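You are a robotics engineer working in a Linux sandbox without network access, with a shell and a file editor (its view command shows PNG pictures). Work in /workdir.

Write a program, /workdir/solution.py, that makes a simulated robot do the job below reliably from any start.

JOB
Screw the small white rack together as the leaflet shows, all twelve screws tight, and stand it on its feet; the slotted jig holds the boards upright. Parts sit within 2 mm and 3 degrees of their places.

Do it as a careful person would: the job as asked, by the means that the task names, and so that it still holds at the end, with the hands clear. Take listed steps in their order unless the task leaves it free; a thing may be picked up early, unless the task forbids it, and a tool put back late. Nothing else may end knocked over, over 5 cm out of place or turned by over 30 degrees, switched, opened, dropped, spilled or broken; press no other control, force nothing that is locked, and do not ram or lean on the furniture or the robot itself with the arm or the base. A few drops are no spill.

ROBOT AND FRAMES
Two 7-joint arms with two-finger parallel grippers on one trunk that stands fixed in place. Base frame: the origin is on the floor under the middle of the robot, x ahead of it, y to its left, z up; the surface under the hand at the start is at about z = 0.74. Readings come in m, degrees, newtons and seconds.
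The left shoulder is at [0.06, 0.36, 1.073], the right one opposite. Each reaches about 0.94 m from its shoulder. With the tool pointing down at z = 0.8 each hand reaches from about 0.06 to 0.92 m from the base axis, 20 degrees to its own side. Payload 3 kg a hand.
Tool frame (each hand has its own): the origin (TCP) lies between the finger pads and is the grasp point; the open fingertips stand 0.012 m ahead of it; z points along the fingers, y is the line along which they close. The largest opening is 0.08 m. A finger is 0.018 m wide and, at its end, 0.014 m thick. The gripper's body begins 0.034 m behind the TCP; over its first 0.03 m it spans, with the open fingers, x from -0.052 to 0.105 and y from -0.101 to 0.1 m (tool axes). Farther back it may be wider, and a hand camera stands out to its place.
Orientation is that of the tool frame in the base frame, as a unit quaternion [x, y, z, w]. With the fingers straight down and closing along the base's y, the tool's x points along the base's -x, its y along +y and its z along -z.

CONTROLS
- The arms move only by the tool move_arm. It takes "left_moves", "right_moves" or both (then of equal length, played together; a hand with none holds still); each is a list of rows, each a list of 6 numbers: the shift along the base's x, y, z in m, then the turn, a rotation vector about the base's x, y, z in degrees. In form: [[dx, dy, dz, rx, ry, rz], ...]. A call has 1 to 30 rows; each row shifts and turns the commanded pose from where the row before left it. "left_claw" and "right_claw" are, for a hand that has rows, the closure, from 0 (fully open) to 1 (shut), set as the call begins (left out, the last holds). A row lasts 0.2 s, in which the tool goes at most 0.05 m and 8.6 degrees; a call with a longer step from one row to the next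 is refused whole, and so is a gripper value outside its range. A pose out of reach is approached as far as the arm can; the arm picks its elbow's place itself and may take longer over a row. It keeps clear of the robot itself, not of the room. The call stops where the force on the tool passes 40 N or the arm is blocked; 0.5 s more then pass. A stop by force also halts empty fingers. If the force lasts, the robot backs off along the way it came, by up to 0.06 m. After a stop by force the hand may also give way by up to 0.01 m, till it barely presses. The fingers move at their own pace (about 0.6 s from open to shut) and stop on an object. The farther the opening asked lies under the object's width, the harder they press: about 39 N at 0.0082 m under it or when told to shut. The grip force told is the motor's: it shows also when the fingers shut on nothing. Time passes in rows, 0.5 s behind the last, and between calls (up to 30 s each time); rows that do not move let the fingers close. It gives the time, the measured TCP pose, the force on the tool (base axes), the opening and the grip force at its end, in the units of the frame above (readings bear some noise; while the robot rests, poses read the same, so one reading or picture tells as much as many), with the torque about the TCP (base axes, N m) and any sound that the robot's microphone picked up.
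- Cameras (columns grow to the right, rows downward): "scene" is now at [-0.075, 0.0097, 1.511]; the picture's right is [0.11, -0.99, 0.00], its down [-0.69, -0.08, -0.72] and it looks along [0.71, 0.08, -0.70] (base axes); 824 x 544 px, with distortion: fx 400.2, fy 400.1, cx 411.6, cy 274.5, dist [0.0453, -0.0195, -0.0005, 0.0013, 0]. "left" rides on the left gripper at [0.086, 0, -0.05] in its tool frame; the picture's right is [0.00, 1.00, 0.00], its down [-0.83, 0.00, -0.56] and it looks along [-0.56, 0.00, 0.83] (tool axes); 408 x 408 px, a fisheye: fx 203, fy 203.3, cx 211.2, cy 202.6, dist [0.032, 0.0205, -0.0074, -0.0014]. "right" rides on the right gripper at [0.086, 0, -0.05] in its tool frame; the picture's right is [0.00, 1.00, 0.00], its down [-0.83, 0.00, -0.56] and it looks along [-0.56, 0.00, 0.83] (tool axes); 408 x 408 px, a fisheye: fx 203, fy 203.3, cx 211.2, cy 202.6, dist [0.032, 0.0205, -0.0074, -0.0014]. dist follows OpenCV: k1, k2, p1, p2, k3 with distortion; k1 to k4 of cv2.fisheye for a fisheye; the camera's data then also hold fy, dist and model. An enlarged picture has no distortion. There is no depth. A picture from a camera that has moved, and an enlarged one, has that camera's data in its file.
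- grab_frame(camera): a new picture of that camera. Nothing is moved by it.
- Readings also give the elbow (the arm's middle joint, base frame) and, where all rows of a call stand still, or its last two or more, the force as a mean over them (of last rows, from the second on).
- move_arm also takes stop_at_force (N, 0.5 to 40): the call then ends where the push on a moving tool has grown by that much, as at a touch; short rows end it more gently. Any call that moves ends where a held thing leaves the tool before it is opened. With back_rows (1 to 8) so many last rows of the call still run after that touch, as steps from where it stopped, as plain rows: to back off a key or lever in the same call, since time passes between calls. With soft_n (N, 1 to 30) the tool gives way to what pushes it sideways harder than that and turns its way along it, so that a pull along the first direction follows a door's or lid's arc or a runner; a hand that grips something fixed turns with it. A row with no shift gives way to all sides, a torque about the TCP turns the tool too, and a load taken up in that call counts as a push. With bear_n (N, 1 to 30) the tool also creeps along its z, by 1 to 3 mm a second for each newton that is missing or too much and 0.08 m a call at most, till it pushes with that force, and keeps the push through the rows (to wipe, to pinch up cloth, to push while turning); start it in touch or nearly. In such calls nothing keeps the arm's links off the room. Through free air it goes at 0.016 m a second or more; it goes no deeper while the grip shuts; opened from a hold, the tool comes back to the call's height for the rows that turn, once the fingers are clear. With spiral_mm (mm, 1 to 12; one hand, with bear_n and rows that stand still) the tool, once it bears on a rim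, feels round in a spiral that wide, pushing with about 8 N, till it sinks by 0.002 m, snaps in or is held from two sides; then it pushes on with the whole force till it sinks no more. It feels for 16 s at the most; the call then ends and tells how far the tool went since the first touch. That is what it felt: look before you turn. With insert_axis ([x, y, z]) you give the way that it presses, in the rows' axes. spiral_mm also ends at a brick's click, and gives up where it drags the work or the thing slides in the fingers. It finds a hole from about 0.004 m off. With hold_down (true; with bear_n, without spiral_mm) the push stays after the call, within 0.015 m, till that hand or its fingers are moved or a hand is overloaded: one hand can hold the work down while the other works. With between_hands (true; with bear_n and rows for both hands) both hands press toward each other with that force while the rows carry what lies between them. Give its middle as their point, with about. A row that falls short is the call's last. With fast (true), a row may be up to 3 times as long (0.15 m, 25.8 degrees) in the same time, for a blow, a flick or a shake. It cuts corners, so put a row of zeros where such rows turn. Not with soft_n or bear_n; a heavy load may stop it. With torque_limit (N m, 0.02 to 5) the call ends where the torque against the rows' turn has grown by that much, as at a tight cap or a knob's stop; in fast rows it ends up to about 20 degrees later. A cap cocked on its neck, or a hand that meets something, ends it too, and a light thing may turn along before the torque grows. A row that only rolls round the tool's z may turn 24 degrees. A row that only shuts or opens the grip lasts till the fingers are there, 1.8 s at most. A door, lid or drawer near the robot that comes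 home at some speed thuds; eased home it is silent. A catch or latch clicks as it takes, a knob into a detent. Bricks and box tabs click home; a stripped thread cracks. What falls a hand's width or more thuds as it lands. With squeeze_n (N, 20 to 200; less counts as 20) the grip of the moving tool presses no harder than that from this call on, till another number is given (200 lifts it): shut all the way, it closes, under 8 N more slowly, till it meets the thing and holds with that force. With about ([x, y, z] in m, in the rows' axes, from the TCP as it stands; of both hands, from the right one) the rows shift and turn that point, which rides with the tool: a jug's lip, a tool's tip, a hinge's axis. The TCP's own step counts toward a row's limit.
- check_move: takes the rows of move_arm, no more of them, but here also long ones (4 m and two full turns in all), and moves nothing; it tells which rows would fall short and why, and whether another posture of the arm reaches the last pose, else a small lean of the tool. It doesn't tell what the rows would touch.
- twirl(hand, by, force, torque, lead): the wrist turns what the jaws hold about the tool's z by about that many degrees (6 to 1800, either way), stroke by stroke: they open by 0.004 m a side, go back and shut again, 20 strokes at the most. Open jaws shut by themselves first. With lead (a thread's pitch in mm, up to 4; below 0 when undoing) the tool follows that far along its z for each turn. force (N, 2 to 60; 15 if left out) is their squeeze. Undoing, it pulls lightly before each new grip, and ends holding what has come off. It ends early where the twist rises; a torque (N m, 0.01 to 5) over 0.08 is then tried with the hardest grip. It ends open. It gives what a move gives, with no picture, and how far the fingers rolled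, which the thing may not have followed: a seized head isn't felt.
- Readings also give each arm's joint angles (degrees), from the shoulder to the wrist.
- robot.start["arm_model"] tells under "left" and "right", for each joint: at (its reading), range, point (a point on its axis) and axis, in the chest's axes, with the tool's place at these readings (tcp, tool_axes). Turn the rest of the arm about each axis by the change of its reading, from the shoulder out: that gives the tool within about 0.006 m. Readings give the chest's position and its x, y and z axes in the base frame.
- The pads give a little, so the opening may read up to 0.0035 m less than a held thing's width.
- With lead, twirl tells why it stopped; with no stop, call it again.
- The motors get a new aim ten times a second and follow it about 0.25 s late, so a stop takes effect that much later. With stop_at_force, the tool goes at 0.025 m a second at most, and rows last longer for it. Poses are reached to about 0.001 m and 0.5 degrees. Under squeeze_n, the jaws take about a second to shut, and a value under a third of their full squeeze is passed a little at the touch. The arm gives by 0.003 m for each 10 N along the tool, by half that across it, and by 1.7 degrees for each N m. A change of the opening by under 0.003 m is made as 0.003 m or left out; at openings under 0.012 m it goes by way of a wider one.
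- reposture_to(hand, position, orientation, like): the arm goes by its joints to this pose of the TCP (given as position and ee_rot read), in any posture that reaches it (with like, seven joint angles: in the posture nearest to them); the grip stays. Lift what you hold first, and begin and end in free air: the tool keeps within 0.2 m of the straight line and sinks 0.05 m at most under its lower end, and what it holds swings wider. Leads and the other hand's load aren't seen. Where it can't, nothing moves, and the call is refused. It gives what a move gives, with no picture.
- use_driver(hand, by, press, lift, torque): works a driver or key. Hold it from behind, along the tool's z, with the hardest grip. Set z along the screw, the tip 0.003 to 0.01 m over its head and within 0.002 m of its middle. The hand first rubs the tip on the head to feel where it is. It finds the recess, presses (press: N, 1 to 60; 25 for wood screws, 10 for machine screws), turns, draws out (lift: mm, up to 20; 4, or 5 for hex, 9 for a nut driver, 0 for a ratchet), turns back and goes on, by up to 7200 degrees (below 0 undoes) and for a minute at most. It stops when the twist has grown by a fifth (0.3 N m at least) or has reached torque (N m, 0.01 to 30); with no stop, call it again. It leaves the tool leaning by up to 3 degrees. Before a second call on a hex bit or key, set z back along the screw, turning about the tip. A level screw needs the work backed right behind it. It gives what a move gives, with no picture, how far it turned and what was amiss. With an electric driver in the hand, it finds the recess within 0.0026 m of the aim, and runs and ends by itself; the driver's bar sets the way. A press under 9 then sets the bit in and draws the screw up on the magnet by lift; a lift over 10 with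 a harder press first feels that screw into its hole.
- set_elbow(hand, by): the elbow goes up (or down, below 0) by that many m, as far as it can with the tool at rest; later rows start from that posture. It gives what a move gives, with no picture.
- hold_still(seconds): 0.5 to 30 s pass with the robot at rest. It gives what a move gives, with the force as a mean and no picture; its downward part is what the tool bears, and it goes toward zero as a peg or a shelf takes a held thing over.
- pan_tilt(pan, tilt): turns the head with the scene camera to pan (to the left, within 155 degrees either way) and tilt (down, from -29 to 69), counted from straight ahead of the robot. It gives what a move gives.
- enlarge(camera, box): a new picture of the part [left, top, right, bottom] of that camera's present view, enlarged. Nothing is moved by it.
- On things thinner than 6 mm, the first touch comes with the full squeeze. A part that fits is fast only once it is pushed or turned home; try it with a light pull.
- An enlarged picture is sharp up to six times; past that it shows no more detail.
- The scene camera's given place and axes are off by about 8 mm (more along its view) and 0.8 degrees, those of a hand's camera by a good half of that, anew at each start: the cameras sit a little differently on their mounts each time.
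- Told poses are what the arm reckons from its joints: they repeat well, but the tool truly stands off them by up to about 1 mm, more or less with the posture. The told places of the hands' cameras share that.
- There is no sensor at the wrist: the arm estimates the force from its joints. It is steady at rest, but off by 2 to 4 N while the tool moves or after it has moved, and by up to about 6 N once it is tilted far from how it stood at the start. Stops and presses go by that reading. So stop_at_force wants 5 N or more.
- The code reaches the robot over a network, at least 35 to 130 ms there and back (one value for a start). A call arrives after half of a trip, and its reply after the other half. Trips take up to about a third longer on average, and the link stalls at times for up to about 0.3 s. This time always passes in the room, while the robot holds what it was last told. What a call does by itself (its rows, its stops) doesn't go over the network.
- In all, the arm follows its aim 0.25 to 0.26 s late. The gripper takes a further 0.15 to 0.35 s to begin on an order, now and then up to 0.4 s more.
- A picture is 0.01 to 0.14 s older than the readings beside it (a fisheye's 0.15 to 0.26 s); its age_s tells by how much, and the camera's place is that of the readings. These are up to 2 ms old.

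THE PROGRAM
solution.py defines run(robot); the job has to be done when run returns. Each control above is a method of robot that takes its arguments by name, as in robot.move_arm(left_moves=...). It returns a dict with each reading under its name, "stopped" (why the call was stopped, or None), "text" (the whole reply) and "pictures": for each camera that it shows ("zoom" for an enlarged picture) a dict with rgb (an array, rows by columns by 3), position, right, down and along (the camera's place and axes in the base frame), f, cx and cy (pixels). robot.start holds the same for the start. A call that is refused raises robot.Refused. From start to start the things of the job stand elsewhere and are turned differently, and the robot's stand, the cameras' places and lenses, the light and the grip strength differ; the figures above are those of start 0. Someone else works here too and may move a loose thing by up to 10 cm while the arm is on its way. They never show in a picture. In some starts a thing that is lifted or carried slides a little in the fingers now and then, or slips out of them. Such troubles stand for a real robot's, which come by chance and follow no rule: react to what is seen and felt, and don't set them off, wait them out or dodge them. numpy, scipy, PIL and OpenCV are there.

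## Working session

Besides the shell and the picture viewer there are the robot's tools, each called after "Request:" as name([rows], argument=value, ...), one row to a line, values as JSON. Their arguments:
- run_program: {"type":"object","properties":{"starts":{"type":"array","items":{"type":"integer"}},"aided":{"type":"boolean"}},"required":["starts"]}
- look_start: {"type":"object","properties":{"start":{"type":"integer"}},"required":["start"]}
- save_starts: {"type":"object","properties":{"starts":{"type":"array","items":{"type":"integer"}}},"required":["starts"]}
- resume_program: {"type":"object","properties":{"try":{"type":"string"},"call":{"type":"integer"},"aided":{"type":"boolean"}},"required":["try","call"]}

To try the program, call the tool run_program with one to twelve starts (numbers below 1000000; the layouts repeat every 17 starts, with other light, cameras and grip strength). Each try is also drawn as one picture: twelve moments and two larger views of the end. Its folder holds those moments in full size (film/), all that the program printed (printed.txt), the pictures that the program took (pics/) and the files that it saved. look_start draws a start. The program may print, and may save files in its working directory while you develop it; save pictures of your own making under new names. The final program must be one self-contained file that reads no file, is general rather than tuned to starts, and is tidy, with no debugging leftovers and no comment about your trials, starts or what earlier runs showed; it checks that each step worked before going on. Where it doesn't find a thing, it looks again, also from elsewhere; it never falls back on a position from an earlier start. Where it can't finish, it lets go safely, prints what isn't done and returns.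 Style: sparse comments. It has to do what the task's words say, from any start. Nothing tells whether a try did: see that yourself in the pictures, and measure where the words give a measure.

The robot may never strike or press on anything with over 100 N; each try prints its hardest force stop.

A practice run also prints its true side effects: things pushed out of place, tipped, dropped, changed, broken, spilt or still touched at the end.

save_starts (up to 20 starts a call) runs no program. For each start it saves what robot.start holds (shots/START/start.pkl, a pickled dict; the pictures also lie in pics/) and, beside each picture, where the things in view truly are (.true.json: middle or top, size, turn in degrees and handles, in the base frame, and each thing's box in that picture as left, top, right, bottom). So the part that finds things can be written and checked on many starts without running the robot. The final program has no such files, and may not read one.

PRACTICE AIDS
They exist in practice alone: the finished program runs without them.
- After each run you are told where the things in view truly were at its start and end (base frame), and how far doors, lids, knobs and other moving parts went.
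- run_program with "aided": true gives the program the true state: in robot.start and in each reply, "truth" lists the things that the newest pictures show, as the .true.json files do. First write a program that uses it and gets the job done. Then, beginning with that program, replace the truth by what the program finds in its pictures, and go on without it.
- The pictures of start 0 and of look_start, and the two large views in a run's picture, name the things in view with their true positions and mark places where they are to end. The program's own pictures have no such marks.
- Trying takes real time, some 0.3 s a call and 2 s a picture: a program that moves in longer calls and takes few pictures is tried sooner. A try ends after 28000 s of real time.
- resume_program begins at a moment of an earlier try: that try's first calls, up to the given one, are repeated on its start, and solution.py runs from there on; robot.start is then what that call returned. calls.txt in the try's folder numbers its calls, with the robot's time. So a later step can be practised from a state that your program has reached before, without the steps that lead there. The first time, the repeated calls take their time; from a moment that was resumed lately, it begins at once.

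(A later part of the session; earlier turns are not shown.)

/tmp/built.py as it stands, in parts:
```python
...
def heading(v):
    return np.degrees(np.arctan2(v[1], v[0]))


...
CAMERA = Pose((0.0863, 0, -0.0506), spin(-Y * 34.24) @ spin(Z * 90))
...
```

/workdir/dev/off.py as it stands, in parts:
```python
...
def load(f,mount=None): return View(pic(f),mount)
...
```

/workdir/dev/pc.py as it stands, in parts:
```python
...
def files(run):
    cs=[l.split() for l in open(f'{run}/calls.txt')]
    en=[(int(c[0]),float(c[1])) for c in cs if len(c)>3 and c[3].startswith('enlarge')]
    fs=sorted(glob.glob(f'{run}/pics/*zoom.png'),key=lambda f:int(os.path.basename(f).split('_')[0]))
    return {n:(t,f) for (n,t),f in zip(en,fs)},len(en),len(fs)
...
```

```bash
cd /workdir && cat src/i_screws.py
```

```text
# ---------------------------------------------------------------- handling screws

HEAD = np.array([0, 0, -0.0006])
PROUD = SCREW_LENGTH - THICK
CARRY_TILT, HOVER, APEX, SWEEP, FAIR = 25, 0.03, 0.053, 0.032, 8
LANES = [(x, y, BLOCK) for ys in ((0.012, -0.05), (-0.019, -0.078)) for x in (-0.079, -0.122, -0.036) for y in ys]
LANES += [(x, y, 0) for y in (-0.14, -0.172) for x in (-0.079, -0.122, -0.036)]
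LANDINGS = [(0, 0.008, 0.008), (1, 0.021, 0.008), (3, 0.006, 0.006), (3, 0.024, 0.006)]
STUD = Boxes([(-0.005, 0.005), (-0.005, 0.005), (0, PROUD)])
RACK_SPACE = Boxes([(-0.075, 0.07), (-0.16, 0.19), (-JIG_HEIGHT, 0.16)])


def tiles(arm, pose, half, size=0.19):
    """Close pictures that cover a rectangle."""
    xs, ys = (np.linspace(-h, h, 1 + int(np.ceil(2 * h / size))) for h in half)
    return [arm.look(pose(rectangle(x, y)[:, 0]), 6) for x in zip(xs, xs[1:]) for y in zip(ys, ys[1:])]


def stands(screw):
    return screw.R[2, 2] > 0.999


def lying(head, yaw):
    return Pose(head, spin(Z * yaw) @ spin(-Y * 90))


def rolled(screw, degrees):
    """A lying screw rolls like a cone, round a point beyond its tip."""
    return screw.turned(spin(Z * degrees), screw(-Z * APEX))


def pinches(screw, holder, direct, boxes, limit):
    """Tool poses that take a screw, as (cost, pose, opening), the best first.

    The fingertips stand on a floor, and the pads swing a lying screw into line as they shut.
    A direct pinch is one by the head, with the tip pointing away from the camera."""
    way = heading(-screw.R[:, 2])
    if stands(screw):
        return [(abs(yaw) / 90, Pose.holding(Z * 0.005, screw(HEAD), attitude(yaw, tilt)), 0.015)
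                for yaw in sorted(range(-90, 91, 15), key=abs) for tilt in (20, 15)]
    spine = screw(np.linspace(HEAD, TIP, 31))
    radii = np.interp(np.arange(31), [0, 3], [HEAD_RADIUS, SHANK_RADIUS])
    found = []
    for yaw, tilt in itertools.product(way + np.arange(-12, 13, 6) if direct else holder.yaw + np.arange(0, 360, 7.5),
                                       (0, 5, -6, 8, 12, -12, 15, 25, -35, -45)):
        R, slope, skew = attitude(yaw, tilt), np.sin(np.radians(tilt)), abs(wrap(yaw - way, 180))
        slant = min(skew / (12 if direct else 35), 1.8) ** 2 + (tilt / 14) ** 2
        if slant > limit or HAND.at(Pose.holding(Z * 0.008, spine[12], R)).gap(boxes) < -0.016:
            continue
        along, y, _ = (spine @ attitude(yaw)).T
        for k, offset in itertools.product([0] if direct else [0, 10, 17, 23], (0, -0.003, 0.003, -0.0055, 0.0055, -0.0075, 0.0075)):
            x = along - along[k] + offset
            between = np.nonzero(abs(x) < 0.0105 + radii)[0]
            for floor in holder.p[2] + np.array([0, PLATE, BLOCK]):
                bites = spine[:, 2] - floor - 0.009 * abs(slope) + np.clip(x, -0.009, 0.009) * slope
                if not (0.002 if direct else 0.0005) < bites[k] < 0.012:
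                    continue
                low, high = (y - radii)[between].min(), (y + radii)[between].max()
                # A screw that swings far slides off the pads, and one held by its ends may shoot out.
                outermost = abs(x[[0, -1]]).max()
                risk = (5 + max(0, outermost - 0.006) / 0.0007 if outermost < 0.012 else
                        max(0, (skew - 60) / 7 + x[0] * np.sign(x[-1] - x[0]) / 0.0014) * (k == 0))
                cost = (slant + risk + (offset / 0.004) ** 2 + 2.5 * (k > 0) + max(0, 2 - bites[k] / 0.001)
                        + skew / 45 * np.clip(1 - bites[between[[0, -1]]].min() / 0.0007, 0, 3))
                pad = np.array([offset, y[k] - (low + high) / 2, FINGERTIP - bites[k]])
                found.append((cost, Pose.holding(pad, spine[k], R), max(high - low + 0.005, 0.013)))
    return sorted(found, key=lambda pinch: pinch[0])


class Picker(Toolkeeper):
    """Finds the screws and picks them up."""

    def __init__(self, robot):
        super().__init__(robot)
        self.used, self.scans, self.sweeps, self.counted = 0, 0, 0, False
        self.failures, self.mirages, self.raked, self.holder_home = [], [], [], None

    @property
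    def screws(self):
        return [thing for thing in self.things if thing.shape is SCREW]

    def obstacles(self, without=()):
        return sum((STUD.at(self.frame.pose @ Pose(HOLES[k])) for k in self.loose), super().obstacles(without))

    def floor_at(self, point):
        floor = self.table
        for thing in (self.holder, self.jig):
            boxes = thing.shape.solid
            under = (abs(thing.pose.local(point) - boxes.c) < boxes.h)[:, :2].all(1)
            floor = np.max(thing.pose.p[2] + (boxes.c + boxes.h)[under, 2], initial=floor)
        return floor

    def rest(self, pose, within=0.003):
        """A lying screw's pose with its ends put on the floor under them, where they nearly are."""
        ends = [end + Z * (gap if abs(gap := self.floor_at(end) + height - end[2]) < within else 0)
                for end, height in ((pose.p, HEAD_RADIUS), (pose(TIP), SHANK_RADIUS))]
        return screw_at(*ends)

    def failed_at(self, pose):
        return sum(np.linalg.norm(tool(Z * FINGERTIP) - pose(TIP / 3)) < 0.018 for tool in self.failures)

    def judge(self, views, guess, cover):
        """The pose of a screw that may lie near the guess, and how likely it is one; a real one rests on something."""
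        flat, best = self.rest(guess), (guess, 0)
        for start, free, less in ((flat, freedom(flat, (X, Y), [Z]), 0), (guess, FREE[:5], 0.035)):
            if best[1] < 0.93:
                pose, score = fit_screw(views, start, cover, free, crown=4)
                lift = min(end[2] - radius - self.floor_at(end) for end, radius in ((pose.p, HEAD_RADIUS), (pose(TIP), SHANK_RADIUS)))
                amiss = max(0, lift - 0.002, -0.003 - lift) + max(0, -0.0015 - SCREW.solid.at(pose).gap(self.holder.solid))
                best = max(best, (pose, score - less - 45 * amiss - 0.1 * (abs(pose.R[2, 2]) > 0.55)), key=lambda fit: fit[1])
        x, y, z = self.jig.pose.local(best[0](TIP / 2))
        in_slot = max(abs(x) / 0.055, abs(y) / 0.12, abs(wrap(y, PITCH)) / 0.011, abs(z) / 0.01) < 1
        return best[0], best[1] - in_slot - 0.1 * sum(overlap(best[0], mirage) > 0.3 for mirage in self.mirages)

    def count_screws(self, views, areas, steep=()):
        """The screws that the views show, as (pose, how likely), no more than are left."""
        holder, cover = self.holder.pose, self.others(*self.screws).grown([0.0012, 0.0012, -0.001])
        found = [(Pose(head), 1) for head in holder(HOLDER.holes) + Z * (PLATE + SCREW_LENGTH - BLOCK)
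                 if head_shows(views, head, cover) > 0.75]
        guesses = [screw.pose for screw in self.screws if not stands(screw.pose)]
        guesses += [pose for area in areas for pose, _ in lying_screws(views, *area, cover)]
        guesses += [pose for area in steep for pose in leaning_screws(views, *area, cover)]
        fits = [self.judge(views, guess, cover) for guess in guesses if likeness(views, guess, cover) > 0.3]
        for pose, score in sorted(fits, key=lambda fit: 0.03 * self.failed_at(fit[0]) - fit[1]):
            if score > 0.72 and all(overlap(pose, other) < 0.5 for other, _ in found):
                found.append((self.rest(pose), score))
        return found[:2 * len(HOLES) - self.used]

    def scan_holder(self):
        """Find the holder and the screws that are not in the rack yet, each time from somewhat other places."""
        arm, holder, views = self.right, self.holder, []
        shift, self.scans = (0, 0.03, -0.03)[self.scans % 3], self.scans + 1
        self.park(self.left)
        for ahead, sideways in ((-0.14, 0.13), (0.03, 0.16), (0.04, 0.03), (0.01, -0.15), (-0.14, -0.13)):
            if self.take_stance(arm, holder.pose([ahead + shift, sideways - shift, 0]), (0, 15, -1, 0.31, 0)):
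                views += tiles(arm, holder.pose @ Pose(-X * 0.025), (0.19, 0.18))
        if not self.fit(holder, views, reach=0.008):
            self.sight(arm, holder, FROM_ABOVE)
            raise Trouble('the screw holder is not where it was')
        self.hand_driver.pose, self.driver.pose = holder.pose, holder.pose @ Pose(DRIVER_HOLE)
        areas = [(holder.pose([-0.04, 0, 0]), (0.2, 0.24)), *((holder.pose(Z * height), (0.15, 0.1)) for height in (PLATE, BLOCK))]
        found = self.count_screws(views, areas)
        if sum(score > 0.78 for _, score in found) < 2 * len(HOLES) - self.used:
            middle, beyond = self.work_place.at_height(self.table).p + X * 0.05, holder.pose.p - Y * 0.36
            for ahead, place in itertools.product((-0.1, 0.12), (middle + Y * 0.12, middle - Y * 0.15, beyond)):
                if self.take_stance(arm, place + [ahead, shift, 0], (0, 15, -1, 0.42, 0)):
                    views += tiles(arm, Pose(place + X * (ahead + 0.05)), (0.15, 0.18))
            wider = [(middle, (0.17, 0.3)), (beyond, (0.22, 0.13)), (self.jig.pose.p, (0.07, 0.14))]
            found = self.count_screws(views, areas + wider, [(holder.pose.p, (0.18, 0.13)), areas[1]])
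        self.things = [thing for thing in self.things if thing.shape is not SCREW] + [Thing(SCREW, pose) for pose, _ in found]
        self.note('screws', len(found), [(*holder.pose.local(p.p).round(3), round(heading(-p.R[:, 2])), round(s, 2)) for p, s in found])
        self.counted, self.mirages = True, self.mirages if found else []

    def update_screws(self):
        """After a mishap, put down what the fingers still hold and count the screws anew."""
        arm = self.right
        if arm.held is self.driver:
            self.return_driver()
        if not self.counted:
            arm.held = None
            if arm.aim.p[2] < self.table + 0.06:
                arm.back_off(Z * 0.03, step=0.012)
            self.empty_fingers()
        if not self.counted or not self.screws:
            self.scan_holder()

    def plan_pinch(self, screw, direct, more=Boxes(), limit=40):
        """The cheapest pinch, where a tight place and each like pinch that has failed add to the cost; or None."""
        arm, walls = self.right, self.others(*self.screws) + more
        close = walls.near(screw.pose.p, 0.2)
        neighbours = sum((thing.solid for thing in self.screws if thing is not screw), Boxes())
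        best, limit = None, min(limit, 3.5) if direct else limit
        for cost, pose, opening in pinches(screw.pose, self.holder.pose, direct, close, limit):
            if cost >= limit:
                break
            gap = fingers(opening).at(pose + Z * 0.003).gap(close)
            if gap < 0.0003 or (gap := min(gap, HAND.at(pose).gap(close) - 0.0015)) < 0.0003:
                continue
            jaws = Boxes([(-0.009, 0.009), (-opening / 2 - 0.015, opening / 2 + 0.015), (0, FINGERTIP)]).at(pose)
            cost += max(0, 0.002 - gap) / 0.0007 + 4 * np.clip(1 - jaws.gap(neighbours) / 0.0015, 0, 2)
            cost += sum(1 + 5 * (distance < 0.004 and angle < 10) for distance, angle in map(pose.apart, self.failures)
                        if distance < 0.03)
            column = [pose.back(HOVER) + Z * z for z in np.arange(0, 0.2, 0.015)]
            if (cost < limit and sum((arm.hand(above, opening, False) for above in column), Boxes()).gap(walls) > 0.003
                    and self.room(arm, [pose + Z * 0.003, *column[::5]], walls, opening) > 0):
                best, limit = (cost, pose, opening), cost
        return best

    def spot(self, screw, half):
        """Measure a screw from where the hand is, searching so far around."""
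        arm, pose, upright = self.right, screw.pose, stands(screw.pose)
        view = arm.look(screw.corners(half * np.array([1, 1, 0.7])))
        cover = self.others(screw).grown([0.001, 0.001, -0.0005]) + arm.hand(view.tool)
        floor = np.r_[pose.p[:2], self.floor_at(pose(TIP / 3))]
        guesses = [(pose, 0.7)] + [(self.rest(other), 0) for other, _ in lying_screws([view], floor, half, cover) if not upright]
        fits = [fit_screw([view], guess, cover, freedom(guess, (X, Y), [] if upright else [Z]), unseen=unseen)
                for guess, unseen in guesses]
        fits = [fit for fit in fits if all(overlap(fit[0], other.pose) < 0.5 for other in self.screws if other is not screw)]
        found, score = max(fits, key=lambda fit: fit[1] - 5 * fit[0].apart(pose)[0], default=(pose, 0))
        self.note('spot', round(score, 2), (found.p - pose.p) * 1e3, round(heading(-found.R[:, 2]) - heading(-pose.R[:, 2])))
        if score < 0.5:
            self.mirages.append(pose)
            raise Trouble('the screw is not where it was')
        screw.pose = found

    def reach(self, goal, width=None, rest=0):
        """Travel with the right hand. The arm drifts in posture on its way, so it goes to a tight place by its joints."""
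        arm = self.right
        joints = arm.links.easy(goal)
        if joints is not None and arm.links.boxes(joints).gap(self.obstacles()) < 0.04:
            with contextlib.suppress(Barred):
                self.swing(arm, goal)
                arm.move(width=width)
                self.note('swung', arm.joints, joints)
        self.travel(arm, goal, width, 0.003, rest=rest)

    def pinch(self, screw, pose, opening):
        """Take the screw and lift it; gives how far it hangs below the fingers."""
        arm, before, upright = self.right, screw.pose, stands(screw.pose)
        self.counted = False
        self.failures.append(pose)
        self.note('pinch', (pose.local(before([[0, 0, 0], TIP])) * 1e3).round().tolist(), round(heading(-pose.R[:, 0])))
        up = Z if upright else -pose.R[:, 2]
        self.reach(pose + up * HOVER, opening, 2)
        self.spot(screw, 0.012)
        fitted = screw.pose
        if max(np.linalg.norm(fitted(end) - before(end)) for end in (HEAD, TIP / 2)) > 0.004:
            self.settled()
            raise Trouble('the screw has rolled')
        pose = pose + (fitted.p - before.p) * [1, 1, 0]
        arm.move(pose + up * 0.006, step=0.005, rest=2, stop_at_force=12)
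        arm.settle(pose + up * 0.006, Z * FINGERTIP, 1)
        arm.move(arm.aim - up * (0.006 if upright else 0.011), step=0.003, feel=True, stop_at_force=6)
        self.note('down', (arm.told.p - pose.p) * 1e3)
        self.pinching()
        tool = arm.told
        arm.back_off(up * (HOVER + 0.012 * upright), step=0.012)
        self.note('width', arm.width)
        if arm.width < SHUT:
            # The very tips may hold it all the same.
            arm.move(tool + up * 0.009, step=0.012, feel=True, stop_at_force=8)
            self.let_go_of_screw(opening)
            raise Trouble('the fingers missed the screw')
        depths = np.linspace(0, SCREW_LENGTH, 31)
        spine = tool.local(fitted(-Z * depths[:, None]))
        if arm.width > 0.012:
            k, way = 15, heading(-fitted.R[:, 2])
        else:
            k = 0 if arm.width > 0.0045 else abs(spine[:, 0]).argmin()
            way = heading(tool.R[:, 0] * np.sign(spine[-1, 0] - spine[0, 0]))
< truncated lines 253-344 >
...r > self.table + 0.004 and self.right.links.easy(path[-1] @ DRIVER_GRIP) is not None
                    and all(gear.at(pose + Z * 0.003).gap(walls) > -0.0005 for pose in path)):
                yield 14 + 500 * aside, path, self.rest(start + way * 0.025, 0.1)

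    def plan_stroke(self, screw):
        """The stroke after which a screw is easiest to pinch, if that beats pinching it now."""
        plan = self.plan_pinch(screw, False)
        start, best, limit = screw.pose, None, plan[0] - 1 if plan else 60
        for cost, path, end in sorted(list(self.strokes(screw, 0)) or self.strokes(screw, 12), key=lambda stroke: stroke[0]):
            screw.pose = end
            cost += 4 * sum(path[0].apart(done)[0] < 0.004 for done in self.raked)
            plan = self.plan_pinch(screw, False, limit=min(limit - cost, 20))
            nearer = np.subtract(*(np.linalg.norm(pose.p - self.right.links.shoulder) for pose in (start, end)))
            cost += plan[0] if plan else 35 - nearer / 0.004 + 25 * (nearer < -0.012)
            if cost < limit:
                best, limit = (cost, path, end), cost
        screw.pose = start
        return best

    def rake(self, screws):
        """Roll screws out of corners with the driver's bit; tells whether any could be."""
        arm, paths = self.right, []
        for screw in screws:
            if not stands(screw.pose) and (stroke := self.plan_stroke(screw)):
                self.note('stroke', round(stroke[0], 1), len(stroke[1]), self.holder.pose.local(screw.pose.p).round(3))
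                paths.append(stroke[1])
                screw.pose, self.counted = stroke[2], False
        if not paths:
            return False
        self.raked += [path[0] for path in paths]
        self.persist(self.take_driver)
        try:
            for path in paths:
                self.draw_bit([arm.carrying(pose) for pose in path])
        finally:
            self.persist(self.return_driver)
        return True

    def draw_bit(self, path):
        """Lower the bit from over the stand's height and draw it along the path; it gives up at any touch."""
        arm, near = self.right, path[0] + Z * 0.008
        self.reach(near + Z * STAND, rest=2)
        if not arm.move(near, step=0.005, rest=2, feel=True, stop_at_force=10):
            arm.settle(near, arm.grip.p, 1)
            slip = arm.aim.p - near.p
            if not arm.move(arm.aim - Z * 0.008, step=0.003, feel=True, stop_at_force=6):
                arm.move(*(Pose(pose.p + slip, arm.aim.R) for pose in path[1:]), step=0.002, feel=True, stop_at_force=8)
                self.note('raked')
        arm.back_off(Z * (near.p[2] + STAND - arm.aim.p[2]), step=0.012)

    def slide_holder(self, *shifts):
        """Drag the holder by its block to places so far from its present one; tells whether there was room to."""
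        arm, holder, boxes = self.right, self.holder.pose, self.others(self.holder)
        around = self.others(self.holder, self.driver, self.hand_driver, *self.screws)
        if HOLDER.solid.at(holder + shifts[0] + unit(shifts[0]) * 0.01 + Z * 0.006).gap(around) < 0.001:
            return False
        for ahead, aside, tilt in itertools.product(np.arange(-0.016, -0.125, -0.008), (0, 0.015, -0.015, 0.03, -0.03), (8, 20)):
            R = attitude(0, tilt)
            pose = holder @ Pose.holding(Z * FINGERTIP, (ahead, aside, 0), R).at_height(BLOCK + reach_down(R))
            if self.room(arm, [pose + Z * 0.025, pose], boxes, OPEN) > 0.003 < self.room(arm, [pose + shifts[0]], around, OPEN):
                self.note('slide', np.round(shifts, 3).tolist(), ahead, aside, tilt)
                self.counted = False
                self.drag(arm, pose, *(pose + shift for shift in shifts))
                for thing in (self.holder, self.driver, self.hand_driver):
                    thing.pose += shifts[-1]
                return True
        return False

    def sweep(self, screws):
        """Shift the holder toward a screw that lies along its side, and back, which leaves a gap; tells whether it did."""
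        holder = self.holder.pose
        for screw in screws:
            x, y, z = holder.local(screw.pose([HEAD, TIP])).T
            shift = holder.R[:, 1] * np.sign(y[0]) * SWEEP
            if z.max() < PLATE and abs(x).min() < 0.14 and 0.085 < abs(y).max() < 0.103 and self.slide_holder(shift, shift / 8):
                self.sweeps += 1
                return True
        return False

    def make_room(self, screws):
        """Shift the holder away from the rack where screws lie on that side; tells whether it did."""
        holder = self.holder.pose
        near = Boxes([(-0.145, 0.145), (0.09, 0.22), (0.1, 0.2)]).at(holder).gap(self.others(self.holder, self.driver)) < 0
        if (self.holder_home is None and near and any(holder.local(screw.pose.p)[1] > 0.02 for screw in screws)
                and self.slide_holder(-Y * 0.055)):
            self.holder_home = holder.p
            return True
        return False

    def return_holder(self):
        if self.holder_home is None:
            return
        for _ in range(4):
            self.driver.pose = self.check_holder()
            shift = (self.holder_home - self.holder.pose.p) * [1, 1, 0]
            self.note('holder off', shift * 1e3)
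            if np.linalg.norm(shift) < 0.02:
                return
            self.slide_holder(shift * 0.9)
        raise Trouble('the screw holder does not slide back')

    def cheapest(self, screws, direct, limit):
        """The screw that is easiest to pinch, with the tool's pose and the opening; or None."""
        best = None
        for screw in sorted(screws, key=lambda screw: -screw.pose.p[2]):
            if limit > 0.5 and (plan := self.plan_pinch(screw, direct, limit=limit)):
                best, limit = (screw, *plan[1:]), plan[0]
        self.note('cost', direct, round(limit, 1), best and self.holder.pose.local(best[0].pose.p).round(3))
        return best

    def free_up(self, screws, insist=True):
        """Move one of the screws, or one in their way, to a lane, or else roll them; tells whether anything was done."""
        near = [other for other in self.screws if other in screws or other.pose.p[2] < self.table + BLOCK
                and any(other.solid.gap(screw.solid) < 0.02 for screw in screws)]
        plan = self.cheapest(screws, False, FAIR / 2) or self.cheapest(near, False, FAIR)
        if insist and not plan:
            if self.make_room(screws) or self.sweeps < 6 and self.sweep(screws) or len(self.raked) < 30 and self.rake(screws):
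                return True
            plan = self.cheapest(screws, False, 25)
        if plan:
            self.put_aside(plan[0], self.pinch(*plan))
        return bool(plan)

    def gather_screws(self):
        """Take away the screws that the rack would keep the hand from."""
        rack = RACK_SPACE.at(self.work_place) + JIG.solid.at(self.jig_home or self.jig.pose)
        for _ in range(16):
            self.update_screws()
            awkward = [screw for screw in self.screws if self.holder.pose.local(screw.pose(TIP / 2))[1] > -0.02
                       and self.failed_at(screw.pose) < 5 and not self.plan_pinch(screw, True, rack)]
            if not self.free_up(awkward, self.jig_home is not None):
                break
        self.park(self.right)

    def pivot(self):
        """Swing the pinched screw upright by drawing it over an edge of the holder's block."""
        arm, holder, head, boxes = self.right, self.holder.pose, self.right.grip.p, self.obstacles()
        for x, y, turn in ((-0.1375, -0.045, 0), (-0.1375, 0, 0), (-0.0925, -0.09, 90), (-0.1375, 0.045, 0)):
            edge, yaw = holder([x, y, BLOCK]), holder.yaw + turn
            path = [Pose.holding(head, edge - level(yaw) * back + Z * up, attitude(yaw, tilt)) for back, up, tilt in (
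                (0.032, 0.008, -33), (0.022, 0.01, -33), (0.014, 0.017, -33), (0.002, 0.021, -33), (0.002, 0.021, CARRY_TILT))]
            if all(arm.hand(pose, load=False).gap(boxes) > 0.002 and (joints := arm.links.easy(pose)) is not None
                   and arm.links.boxes(joints).gap(boxes) > 0.002 for pose in path):
                break
        else:
            raise Trouble('no edge of the holder is free')
        self.reach(path[0] + Z * 0.025)
        arm.raise_elbow()
        arm.move(path[0], step=0.012)
        arm.move(*path[1:], step=0.004, turn=6, about=head)
        arm.move(arm.aim + Z * 0.025 - level(yaw) * 0.004, step=0.012)
        arm.grip = Pose(head, attitude(0, CARRY_TILT).T)
        self.note('pivoted', arm.joints)

    def take_screw(self):
        """Bring a screw upright into the right hand."""
        for _ in range(8):
            self.update_screws()
            if plan := self.cheapest(self.screws, True, 3.5):
                screw, upright = plan[0], stands(plan[0].pose)
                laid_out = screw.pose.p[2] > self.table + BLOCK
                hanging = self.pinch(*plan)
                if (0.005 if laid_out else 0.0063) < self.right.width < 0.0085:
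                    if not upright:
                        self.pivot()
                    return screw
                if upright:
                    raise Trouble('the screw is not held by its head')
                self.put_aside(screw, hanging)
            elif not self.free_up(self.screws):
                self.counted = False
                break
        raise Trouble('no screw is within reach')


# ---------------------------------------------------------------- setting screws

class Fitter(Picker):
    """Stands the screws in their holes."""

    def __init__(self, robot):
        super().__init__(robot)
        self.frame_moved, self.offered = False, False

    def watch(self, point):
        """Put the left camera where it sees the point from the side."""
        arm = self.left
        for yaw, tilt, distance in itertools.product((-80, -65), (35, 25, 45), (0.34, 0.42)):
            pose = viewpoint(point, yaw, tilt, 70 - tilt, distance)
            if self.room(arm, [pose], self.obstacles() + self.right.body(), OPEN) > 0.02:
                if arm.aim.apart(pose)[0] > 0.005:
                    self.travel(arm, pose, OPEN, 0.015, rest=2)
                return
        raise Trouble('the left camera cannot get a side view')

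    def sight_hole(self, hole, points):
        """Pictures from both hands and the hole's place in them; the left one is shifted to agree with the right one."""
        views = [arm.look(points) for arm in (self.right, self.left)]
        pixels = [find_hole(view, Pose(hole), COUNTERSINK, 0.008) for view in views]
        if all(pixel is not None for pixel in pixels):
            rays, apart = [view.rays(pixel) for view, pixel in zip(views, pixels)], views[1].pose.p - views[0].pose.p
            near, far = np.linalg.lstsq(np.c_[rays[0], -rays[1]], apart, rcond=None)[0]
            seen, miss = views[0].pose.p + rays[0] * near, rays[0] * near - rays[1] * far - apart
            self.note('hole', (seen - hole) * 1e3, miss * 1e3)
            views[1].pose += miss
            self.frame_moved |= np.linalg.norm(seen - hole) > 0.003
            if np.linalg.norm(miss) < 0.003:
                return views, seen
        self.frame_moved = True
        raise Trouble('the hole is not where it was')

    def check_screw(self, views):
        """Measure how the screw hangs in the fingers."""
        arm, tool, best = self.right, views[0].tool, (None, 0)
        for lean, yaw in [(0, 0), *itertools.product((16, 32), range(0, 360, 45))]:
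            if best[1] < 0.9:
                fit = fit_screw(views, (tool @ arm.grip).turned(spin(level(yaw) * lean)), arm.hand(tool, load=False),
                                reaches=(0.005, 0.0025, 0.0012, 0.0008), unseen=0.7, rim=0, crown=0)
                best = max(best, fit, key=lambda fit: fit[1])
        if best[1] < 0.7:
            raise Trouble('the screw is not in the fingers')
        self.note('in hand', round(best[1], 2), (best[0].p - (tool @ arm.grip).p) * 1e3, spin_of(best[0].R @ (tool @ arm.grip).R.T))
        arm.grip = tool.inverse() @ best[0]

    def occupied(self, hole):
        """Whether the left camera sees a screw standing in the hole."""
        view, pose = self.left.look(hole + STUD.grown(0.015).corners()), Pose(hole + Z * (PROUD - 0.002))
        return fit_screw([view], pose, self.frame.solid, freedom(pose, (X, Z), [Y]))[1] > 0.32

    def straighten(self, R, hole):
        """The attitude that holds the screw as upright as there is room for, and how deep it can then go."""
        arm, boxes = self.right, self.obstacles()
        lean = spin_of(spin_between(R @ arm.grip.R[:, 2], Z))
        for left, depth in ((0, 0.013), (0, 0.01), (4, 0.009), (8, 0.008)):
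            turned = spin(lean * max(0, 1 - left / (np.linalg.norm(lean) + 1e-9))) @ R
            pose = Pose.holding(arm.grip(TIP), hole - Z * depth, turned)
            if arm.hand(pose, 0.016, False).gap(boxes) > 0.001 and arm.links.easy(pose, 1) is not None:
                return turned, depth
        raise Trouble('the screw does not hang upright')

    def lower_screw(self, screw, hole):
        """Stand the held screw in the hole and let go of it."""
        arm = self.right
        self.travel(arm, self.upright_over(hole, SCREW_LENGTH + 0.02, 0.033), margin=0.005)
        arm.move(arm.aim - Z * 0.012, step=0.008, rest=2)
        for _ in range(3):
            views, hole = self.sight_hole(hole, np.vstack([screw.corners(0.005), hole - Z * 0.008]))
            self.check_screw(views)
            tip = arm.grip(TIP)
            R, deepest = self.straighten(views[0].tool.R, hole)
            arm.settle(Pose.holding(tip, hole + Z * 0.003, R), tip)
            self.offered = True
            arm.move(arm.aim - Z * (0.003 + deepest), step=0.003, feel=True, stop_at_force=7)
            depth = hole[2] - arm.told(tip)[2]
            self.note('in', depth * 1e3, deepest)
            if depth > 0.65 * deepest:
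                return self.let_go_of_screw(0.016)
            arm.back_off(Z * (depth + 0.008), step=0.005, rest=2)
        raise Trouble('the screw does not go into its hole')

    def set_screw(self, index):
        """See to it that a screw stands in a hole of the frame."""
        self.update_screws()
        if self.frame_moved:
            self.park(self.right)
            self.sight(self.left, self.frame, FROM_ABOVE, FLAT)
            self.frame_moved = False
        hole, rung = self.frame.pose([HOLES[index], HOLES[index] * X])
        self.watch(rung)
        if self.offered and self.occupied(hole):
            self.counted = False
        else:
            self.offered, screw = False, self.take_screw()
            self.watch(rung)
            self.lower_screw(screw, hole)
            self.things.remove(screw)
            self.settled()
        self.loose.append(index)
        self.used, self.offered = self.used + 1, False
```

```bash
cd /workdir && cat dev/off.py dev/pc.py && ls runs/069_start160 && ls runs/069_start160/film
```

```text
import sys,glob,json,pickle,time,os
src=''.join(open(f).read() for f in sorted(glob.glob('/workdir/src/[a-y]_*.py')))
open('/tmp/built.py','w').write(src); exec(compile(src,'/tmp/built.py','exec'))
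np.set_printoptions(precision=4,suppress=True,linewidth=170)
def pic(f):
    z=json.load(open(f[:-4]+'.json')); z['rgb']=cv2.imread(f)[:,:,::-1].copy(); return z
def load(f,mount=None): return View(pic(f),mount)
def bgr(log,gain=1): return np.clip((np.exp(log)-12)*gain,0,255).astype(np.uint8)[:,:,::-1].copy()
def tile(ims,cols,out='/tmp/a.png',sc=1):
    ims=[cv2.cvtColor(i,cv2.COLOR_GRAY2BGR) if i.ndim==2 else i for i in ims]
    if sc!=1: ims=[cv2.resize(i,None,fx=sc,fy=sc,interpolation=cv2.INTER_AREA if sc<1 else cv2.INTER_CUBIC) for i in ims]
    H=max(i.shape[0] for i in ims); W=max(i.shape[1] for i in ims); M=np.zeros((-(-len(ims)//cols)*H,cols*W,3),np.uint8)
    for k,i in enumerate(ims): M[k//cols*H:k//cols*H+i.shape[0],k%cols*W:k%cols*W+i.shape[1]]=i
    cv2.imwrite(out,M)
def truth(layout):
    T={}
    for c in('scene','left','right'):
        for t in json.load(open(f'/workdir/shots/{layout}/pics/000_{c}.true.json'))['things']: T[(t['name'],tuple(t['centre']))]=t
    return list(T.values())
def draw(im,v,segs,col=(0,255,0)):
    for s in segs:
        a,b=v.project(np.array(s[:2]))*8
        if max(abs(a).max(),abs(b).max())<1e6: cv2.line(im,tuple(int(x) for x in a),tuple(int(x) for x in b),col,1,cv2.LINE_AA,3)
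    return im
exec(open('/workdir/dev/rec.py').read())
class _Dummy:
    start={}; Refused=Exception
def ck(f): return restore(_Dummy(),open(f,'rb').read())
def runviews(run,keep=lambda l:True):
    """[(log entry, View)] of a run folder"""
    L=pickle.load(open(f'{run}/log.pkl','rb')); fs=sorted(glob.glob(f'{run}/pics/*zoom.png'),key=lambda f:int(os.path.basename(f).split('_')[0]))
    fs=fs[-len(L):] if len(fs)>len(L) else fs; out=[]
    for l,f in zip(L,fs):
        if not keep(l): continue
        if l['cam']=='scene': v=load(f); v.pose=v.pose@Pose(**l['mount'])
        else: v=load(f,Pose(**l['mount']))
        l['file']=f; out.append((l,v))
    return out
import sys,glob,os,cv2,numpy as np
def files(run):
    cs=[l.split() for l in open(f'{run}/calls.txt')]
    en=[(int(c[0]),float(c[1])) for c in cs if len(c)>3 and c[3].startswith('enlarge')]
    fs=sorted(glob.glob(f'{run}/pics/*zoom.png'),key=lambda f:int(os.path.basename(f).split('_')[0]))
    return {n:(t,f) for (n,t),f in zip(en,fs)},len(en),len(fs)
if __name__=='__main__':
    F,a,b=files(sys.argv[1]); print(a,b); cols=int(sys.argv[2]); sc=float(sys.argv[3]); ims=[]
    for n in map(int,sys.argv[4:]):
        im=cv2.imread(F[n][1]); im=cv2.resize(im,None,fx=sc,fy=sc,interpolation=cv2.INTER_CUBIC if sc>1 else cv2.INTER_AREA)
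        cv2.putText(im,f'{n} {F[n][0]:.0f}s',(3,14),0,.5,(0,255,255),1); ims.append(im)
    H=max(i.shape[0] for i in ims); W=max(i.shape[1] for i in ims); M=np.zeros((-(-len(ims)//cols)*H,cols*W,3),np.uint8)
    for k,i in enumerate(ims): M[k//cols*H:k//cols*H+i.shape[0],k%cols*W:k%cols*W+i.shape[1]]=i
    cv2.imwrite('/tmp/a.png',M)
calls.txt
film
film.png
pics
printed.txt
solution.py
00_0s.png
01_48s.png
02_88s.png
03_174s.png
04_294s.png
05_430s.png
06_660s.png
07_857s.png
08_1059s.png
09_1303s.png
10_1522s.png
11_1784s.png
```

View /workdir/runs/069_start160/film.png

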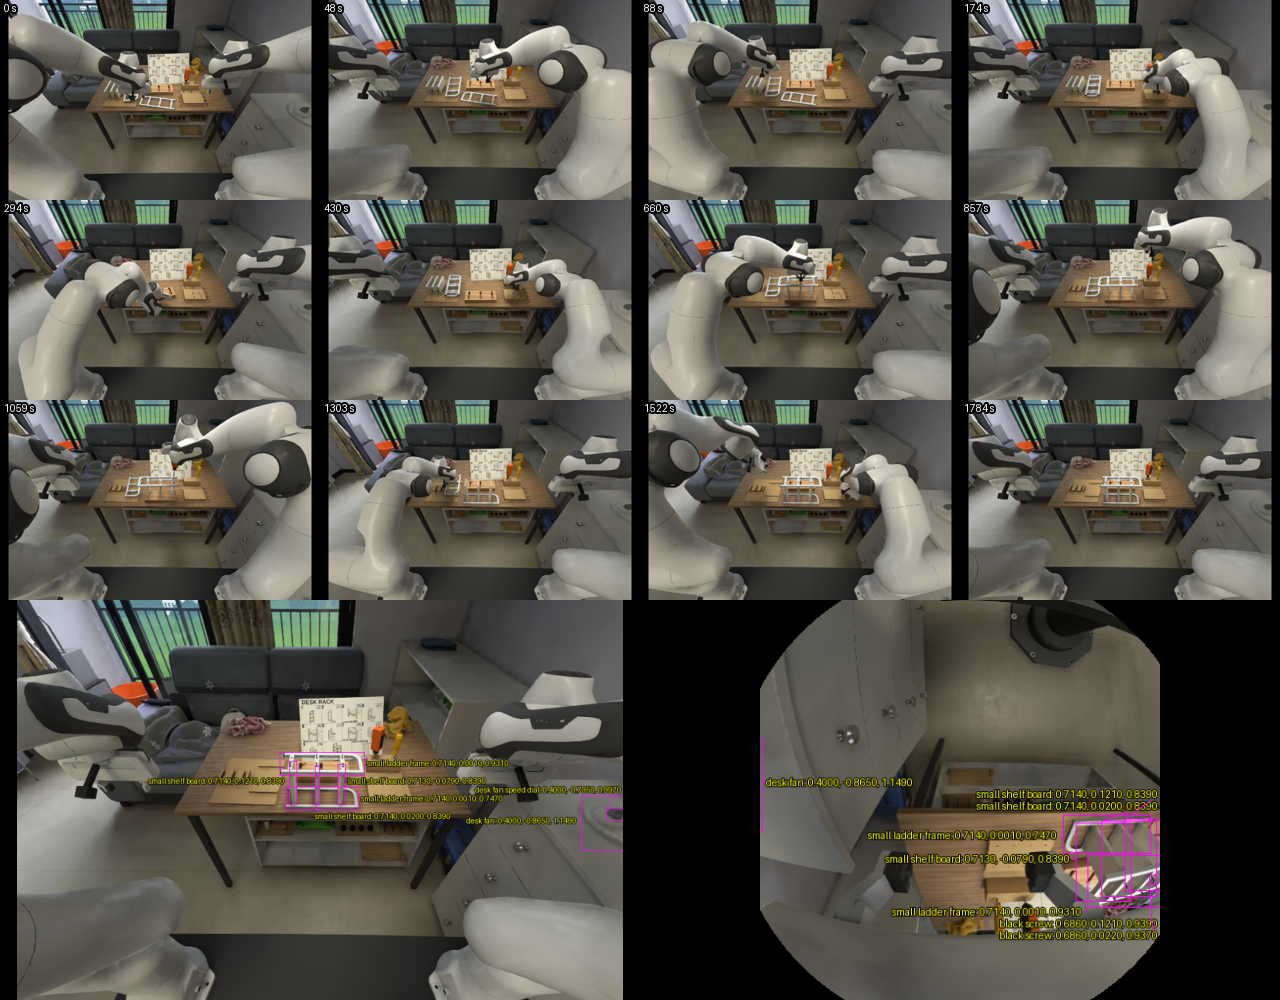

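```bash
cd /workdir && sed -n 250,346p src/i_screws.py
```

```text
        else:
            k = 0 if arm.width > 0.0045 else abs(spine[:, 0]).argmin()
            way = heading(tool.R[:, 0] * np.sign(spine[-1, 0] - spine[0, 0]))
        held = tool(spine[k] * [1, 0, 1])
        screw.pose = Pose.flat(*held, heading(-tool.R[:, 0])) if upright else lying(held - level(way) * depths[k], way)
        arm.hold(screw, tool)
        return max(0, tool.p[2] - reach_down(tool.R) - fitted([HEAD, TIP])[:, 2].min())

    def settled(self):
        """The last pinch has done no harm, and all screws are accounted for."""
        self.failures.pop()
        self.counted = True

    def pinching(self):
        """Shut the fingers, and tell whether something is between them."""
        self.right.move(width=0, squeeze_n=20, feel=True)
        return self.right.width > SHUT

    def let_go_of_screw(self, width):
        self.right.release(width)
        self.right.back_off(Z * 0.03, step=0.012)
        if self.pinching():
            raise Trouble('the screw clings to a finger')

    def free_lane(self, R):
        """A place on the block or else beside it for the pinched screw, and the tool's pose; R points the screw ahead."""
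        arm, holder, boxes = self.right, self.holder.pose, self.obstacles()
        head, width = arm.grip.p if arm.held else Z * FINGERTIP, arm.width + 0.009
        others = sum((screw.solid for screw in self.screws if screw is not arm.held), Boxes())
        for turn, sway, lane in sorted(itertools.product((0, 180), (0.03, 0), LANES), key=lambda choice: -choice[2][2]):
            place = lying(holder(lane) + Z * HEAD_RADIUS, holder.yaw + turn)
            turned = spin(Z * (holder.yaw + turn)) @ R
            pose = Pose.holding(head, place.p, turned).at_height(self.table + lane[2] + reach_down(turned))
            if (SCREW.solid.at(place).gap(others) > 0.008 and fingers(width).at(pose).gap(others) > 0.001
                    and self.room(arm, [pose + Z * z for z in (0.01, 0.03)], boxes, width, sway=sway) > 0.002):
                return self.rest(place), pose
        raise Trouble('there is no room for the screw on the holder')

    def empty_fingers(self):
        """Drop what the fingers hold on the block; a screw that clings to a pad is wiped off on it."""
        arm = self.right
        for tilt, lowest in ((-25, 0.016), (-30, -0.004), (25, -0.004)):
            if not self.pinching():
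                return
            pose = self.free_lane(attitude(0, tilt))[1]
            self.reach(pose + Z * 0.04)
            arm.move(pose + Z * 0.016, step=0.012)
            arm.release(min(arm.width + 0.009, OPEN))
            arm.move(pose + Z * lowest, step=0.003, feel=True, stop_at_force=10)
            arm.back_off(Z * 0.03, step=0.012)

    def put_aside(self, screw, hanging):
        """Lay the pinched screw where it can be pinched directly."""
        arm = self.right
        place, pose = self.free_lane(lying(0 * X, 0).R @ arm.grip.R.T)
        self.reach(pose + Z * (0.025 + hanging))
        arm.move(pose + Z * (0.005 + hanging), step=0.012)
        arm.move(pose - Z * 0.004, step=0.003, feel=True, stop_at_force=6)
        self.let_go_of_screw(arm.width + 0.009)
        screw.pose = place
        self.spot(screw, 0.03)
        self.note('laid')
        self.settled()

    def strokes(self, screw, least_lean):
        """Ways to roll a screw or shove its head with the driver's bit, as (cost, the driver's path, the screw's pose then)."""
        walls, start = self.others(self.driver, *self.screws), screw.pose
        neighbours = sum((thing.solid for thing in self.screws if thing is not screw), Boxes())
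        gear = DRIVER.solid + self.right.hand(DRIVER_GRIP, 0.042, load=False)
        floor = self.floor_at(start(TIP / 3))
        fences = walls[(walls.c + walls.h)[:, 2] > floor + 0.004]
        leeway = min(0.003, SCREW.solid.at(start).gap(fences) - 1e-4)
        outward = level(heading(start.p - self.right.links.shoulder))
        leans = [spin(np.cross(outward, Z) * lean) @ spin(Z * self.holder.pose.yaw) for lean in range(least_lean, 19, 6)]
        R = next((R for R in leans if self.right.links.easy(Pose(start.p + outward * 0.025 + Z * 0.1, R) @ DRIVER_GRIP)
                  is not None), leans[-1])
        for sign, (cost, depth, landing) in itertools.product((1, -1), LANDINGS):
            path, height = [], start(-Z * depth)[2] - 0.0022
            for angle, behind in [(0, landing)] + [(angle, 0.0046) for angle in range(6, 80, 6)]:
                end = rolled(start, sign * angle)
                bit = rolled(end, -sign * np.degrees(behind / (APEX - depth)))(-Z * depth)
                height = height if angle else max(height, self.floor_at(bit) + 0.0008)
                path.append(Pose(bit, R).at_height(height))
                if (gear.at(path[-1] + Z * 0.003).gap(walls) < 0 or SCREW.solid.at(end).gap(fences) < leeway
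                        or self.right.links.easy(path[-1] @ DRIVER_GRIP) is None
                        or not angle and (DRIVER.solid.at(path[0]).gap(neighbours) < -0.001 or height > bit[2])):
                    break
                cost += 0.05 + 1.5 * (angle > 0 and SCREW.solid.at(end).gap(neighbours) < 0.001)
                if angle and angle % 12 == 0:
                    yield cost, list(path), self.rest(end, 0.1)
        for turn, aside in itertools.product((-15, 15), (0, 0.001)):
            way = level(heading(-start.R[:, 2]) + turn)
            first = start.p + start.R[:, 2] * 0.007 + np.cross(Z, way) * aside * np.sign(turn) - Z * 0.0025
            path = [Pose(first + way * far, R) for far in np.arange(0, 0.045, 0.004)]
            if (floor > self.table + 0.004 and self.right.links.easy(path[-1] @ DRIVER_GRIP) is not None
                    and all(gear.at(pose + Z * 0.003).gap(walls) > -0.0005 for pose in path)):
                yield 14 + 500 * aside, path, self.rest(start + way * 0.025, 0.1)
```

```bash
cd /workdir && cat > /tmp/t1.py <<'E'
exec(open('/workdir/dev/off.py').read())
sys.path.insert(0,'/workdir/dev'); from pc import files
F,_,_=files('/workdir/runs/069_start160')
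for n in sorted(F):
    if n>1290:
        v=load(F[n][1],CAMERA); t=v.tool
        print(n,F[n][0],t.p,round(heading(-t.R[:,0])),t.R[:,2])
E
OMP_NUM_THREADS=1 python3 /tmp/t1.py
```

```text
1299 1728.7 [ 0.7437 -0.2476  1.0148] 5 [ 0.2605  0.0214 -0.9652]
1300 1728.8 [ 0.7437 -0.2476  1.0148] 5 [ 0.2605  0.0214 -0.9652]
1301 1728.8 [ 0.7437 -0.2476  1.0148] 5 [ 0.2604  0.0214 -0.9653]
1302 1728.9 [ 0.7438 -0.2477  1.0147] 5 [ 0.2603  0.0214 -0.9653]
1304 1730.5 [ 0.8762 -0.2235  1.0141] 5 [ 0.3897  0.0329 -0.9204]
1305 1730.6 [ 0.8762 -0.2236  1.0141] 5 [ 0.3897  0.0329 -0.9203]
1306 1730.6 [ 0.8762 -0.2236  1.0141] 5 [ 0.3898  0.0329 -0.9203]
1307 1730.7 [ 0.8762 -0.2236  1.0141] 5 [ 0.3898  0.0329 -0.9203]
1309 1732.3 [ 0.8837 -0.3531  1.0149] 0 [ 0.3898  0.0002 -0.9209]
1310 1732.3 [ 0.8837 -0.3531  1.0148] 0 [ 0.3898  0.0002 -0.9209]
1311 1732.4 [ 0.8838 -0.3531  1.0148] 0 [ 0.3898  0.0001 -0.9209]
1312 1732.4 [ 0.8838 -0.353   1.0148] 0 [ 0.3898  0.     -0.9209]
1314 1734.5 [ 0.8501 -0.531   1.0151] -6 [ 0.3911 -0.039  -0.9195]
1315 1734.5 [ 0.8501 -0.531   1.0151] -6 [ 0.391  -0.039  -0.9196]
1316 1734.6 [ 0.8501 -0.531   1.0151] -6 [ 0.391  -0.039  -0.9196]
1317 1734.6 [ 0.8501 -0.531   1.0151] -6 [ 0.391  -0.039  -0.9196]
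1319 1736.2 [ 0.7388 -0.5122  1.0145] -6 [ 0.261  -0.0272 -0.9649]
1320 1736.3 [ 0.7388 -0.5121  1.0145] -6 [ 0.261  -0.0272 -0.965 ]
1321 1736.3 [ 0.7388 -0.5121  1.0145] -6 [ 0.2609 -0.0271 -0.965 ]
1322 1736.4 [ 0.7388 -0.5121  1.0145] -6 [ 0.2609 -0.0271 -0.965 ]
1324 1756.0 [ 0.8321 -0.3427  1.1153] 1 [ 0.574   0.0083 -0.8188]
1325 1756.2 [ 0.832  -0.3427  1.1152] 1 [ 0.5738  0.0083 -0.8189]
1331 1763.3 [ 0.8328 -0.343   1.1143] 1 [ 0.5759  0.0068 -0.8175]
1332 1763.4 [ 0.8328 -0.343   1.1143] 1 [ 0.5759  0.0068 -0.8175]
1336 1768.9 [ 0.8325 -0.3435  1.1132] 1 [ 0.5672  0.0024 -0.8236]
1337 1769.0 [ 0.8326 -0.3434  1.1131] 1 [ 0.5671  0.0025 -0.8236]
1341 1774.4 [ 0.8318 -0.3443  1.1136] 1 [ 0.5692 -0.0011 -0.8222]
1342 1774.6 [ 0.8318 -0.344   1.1137] 1 [ 0.5694 -0.0012 -0.8221]
```

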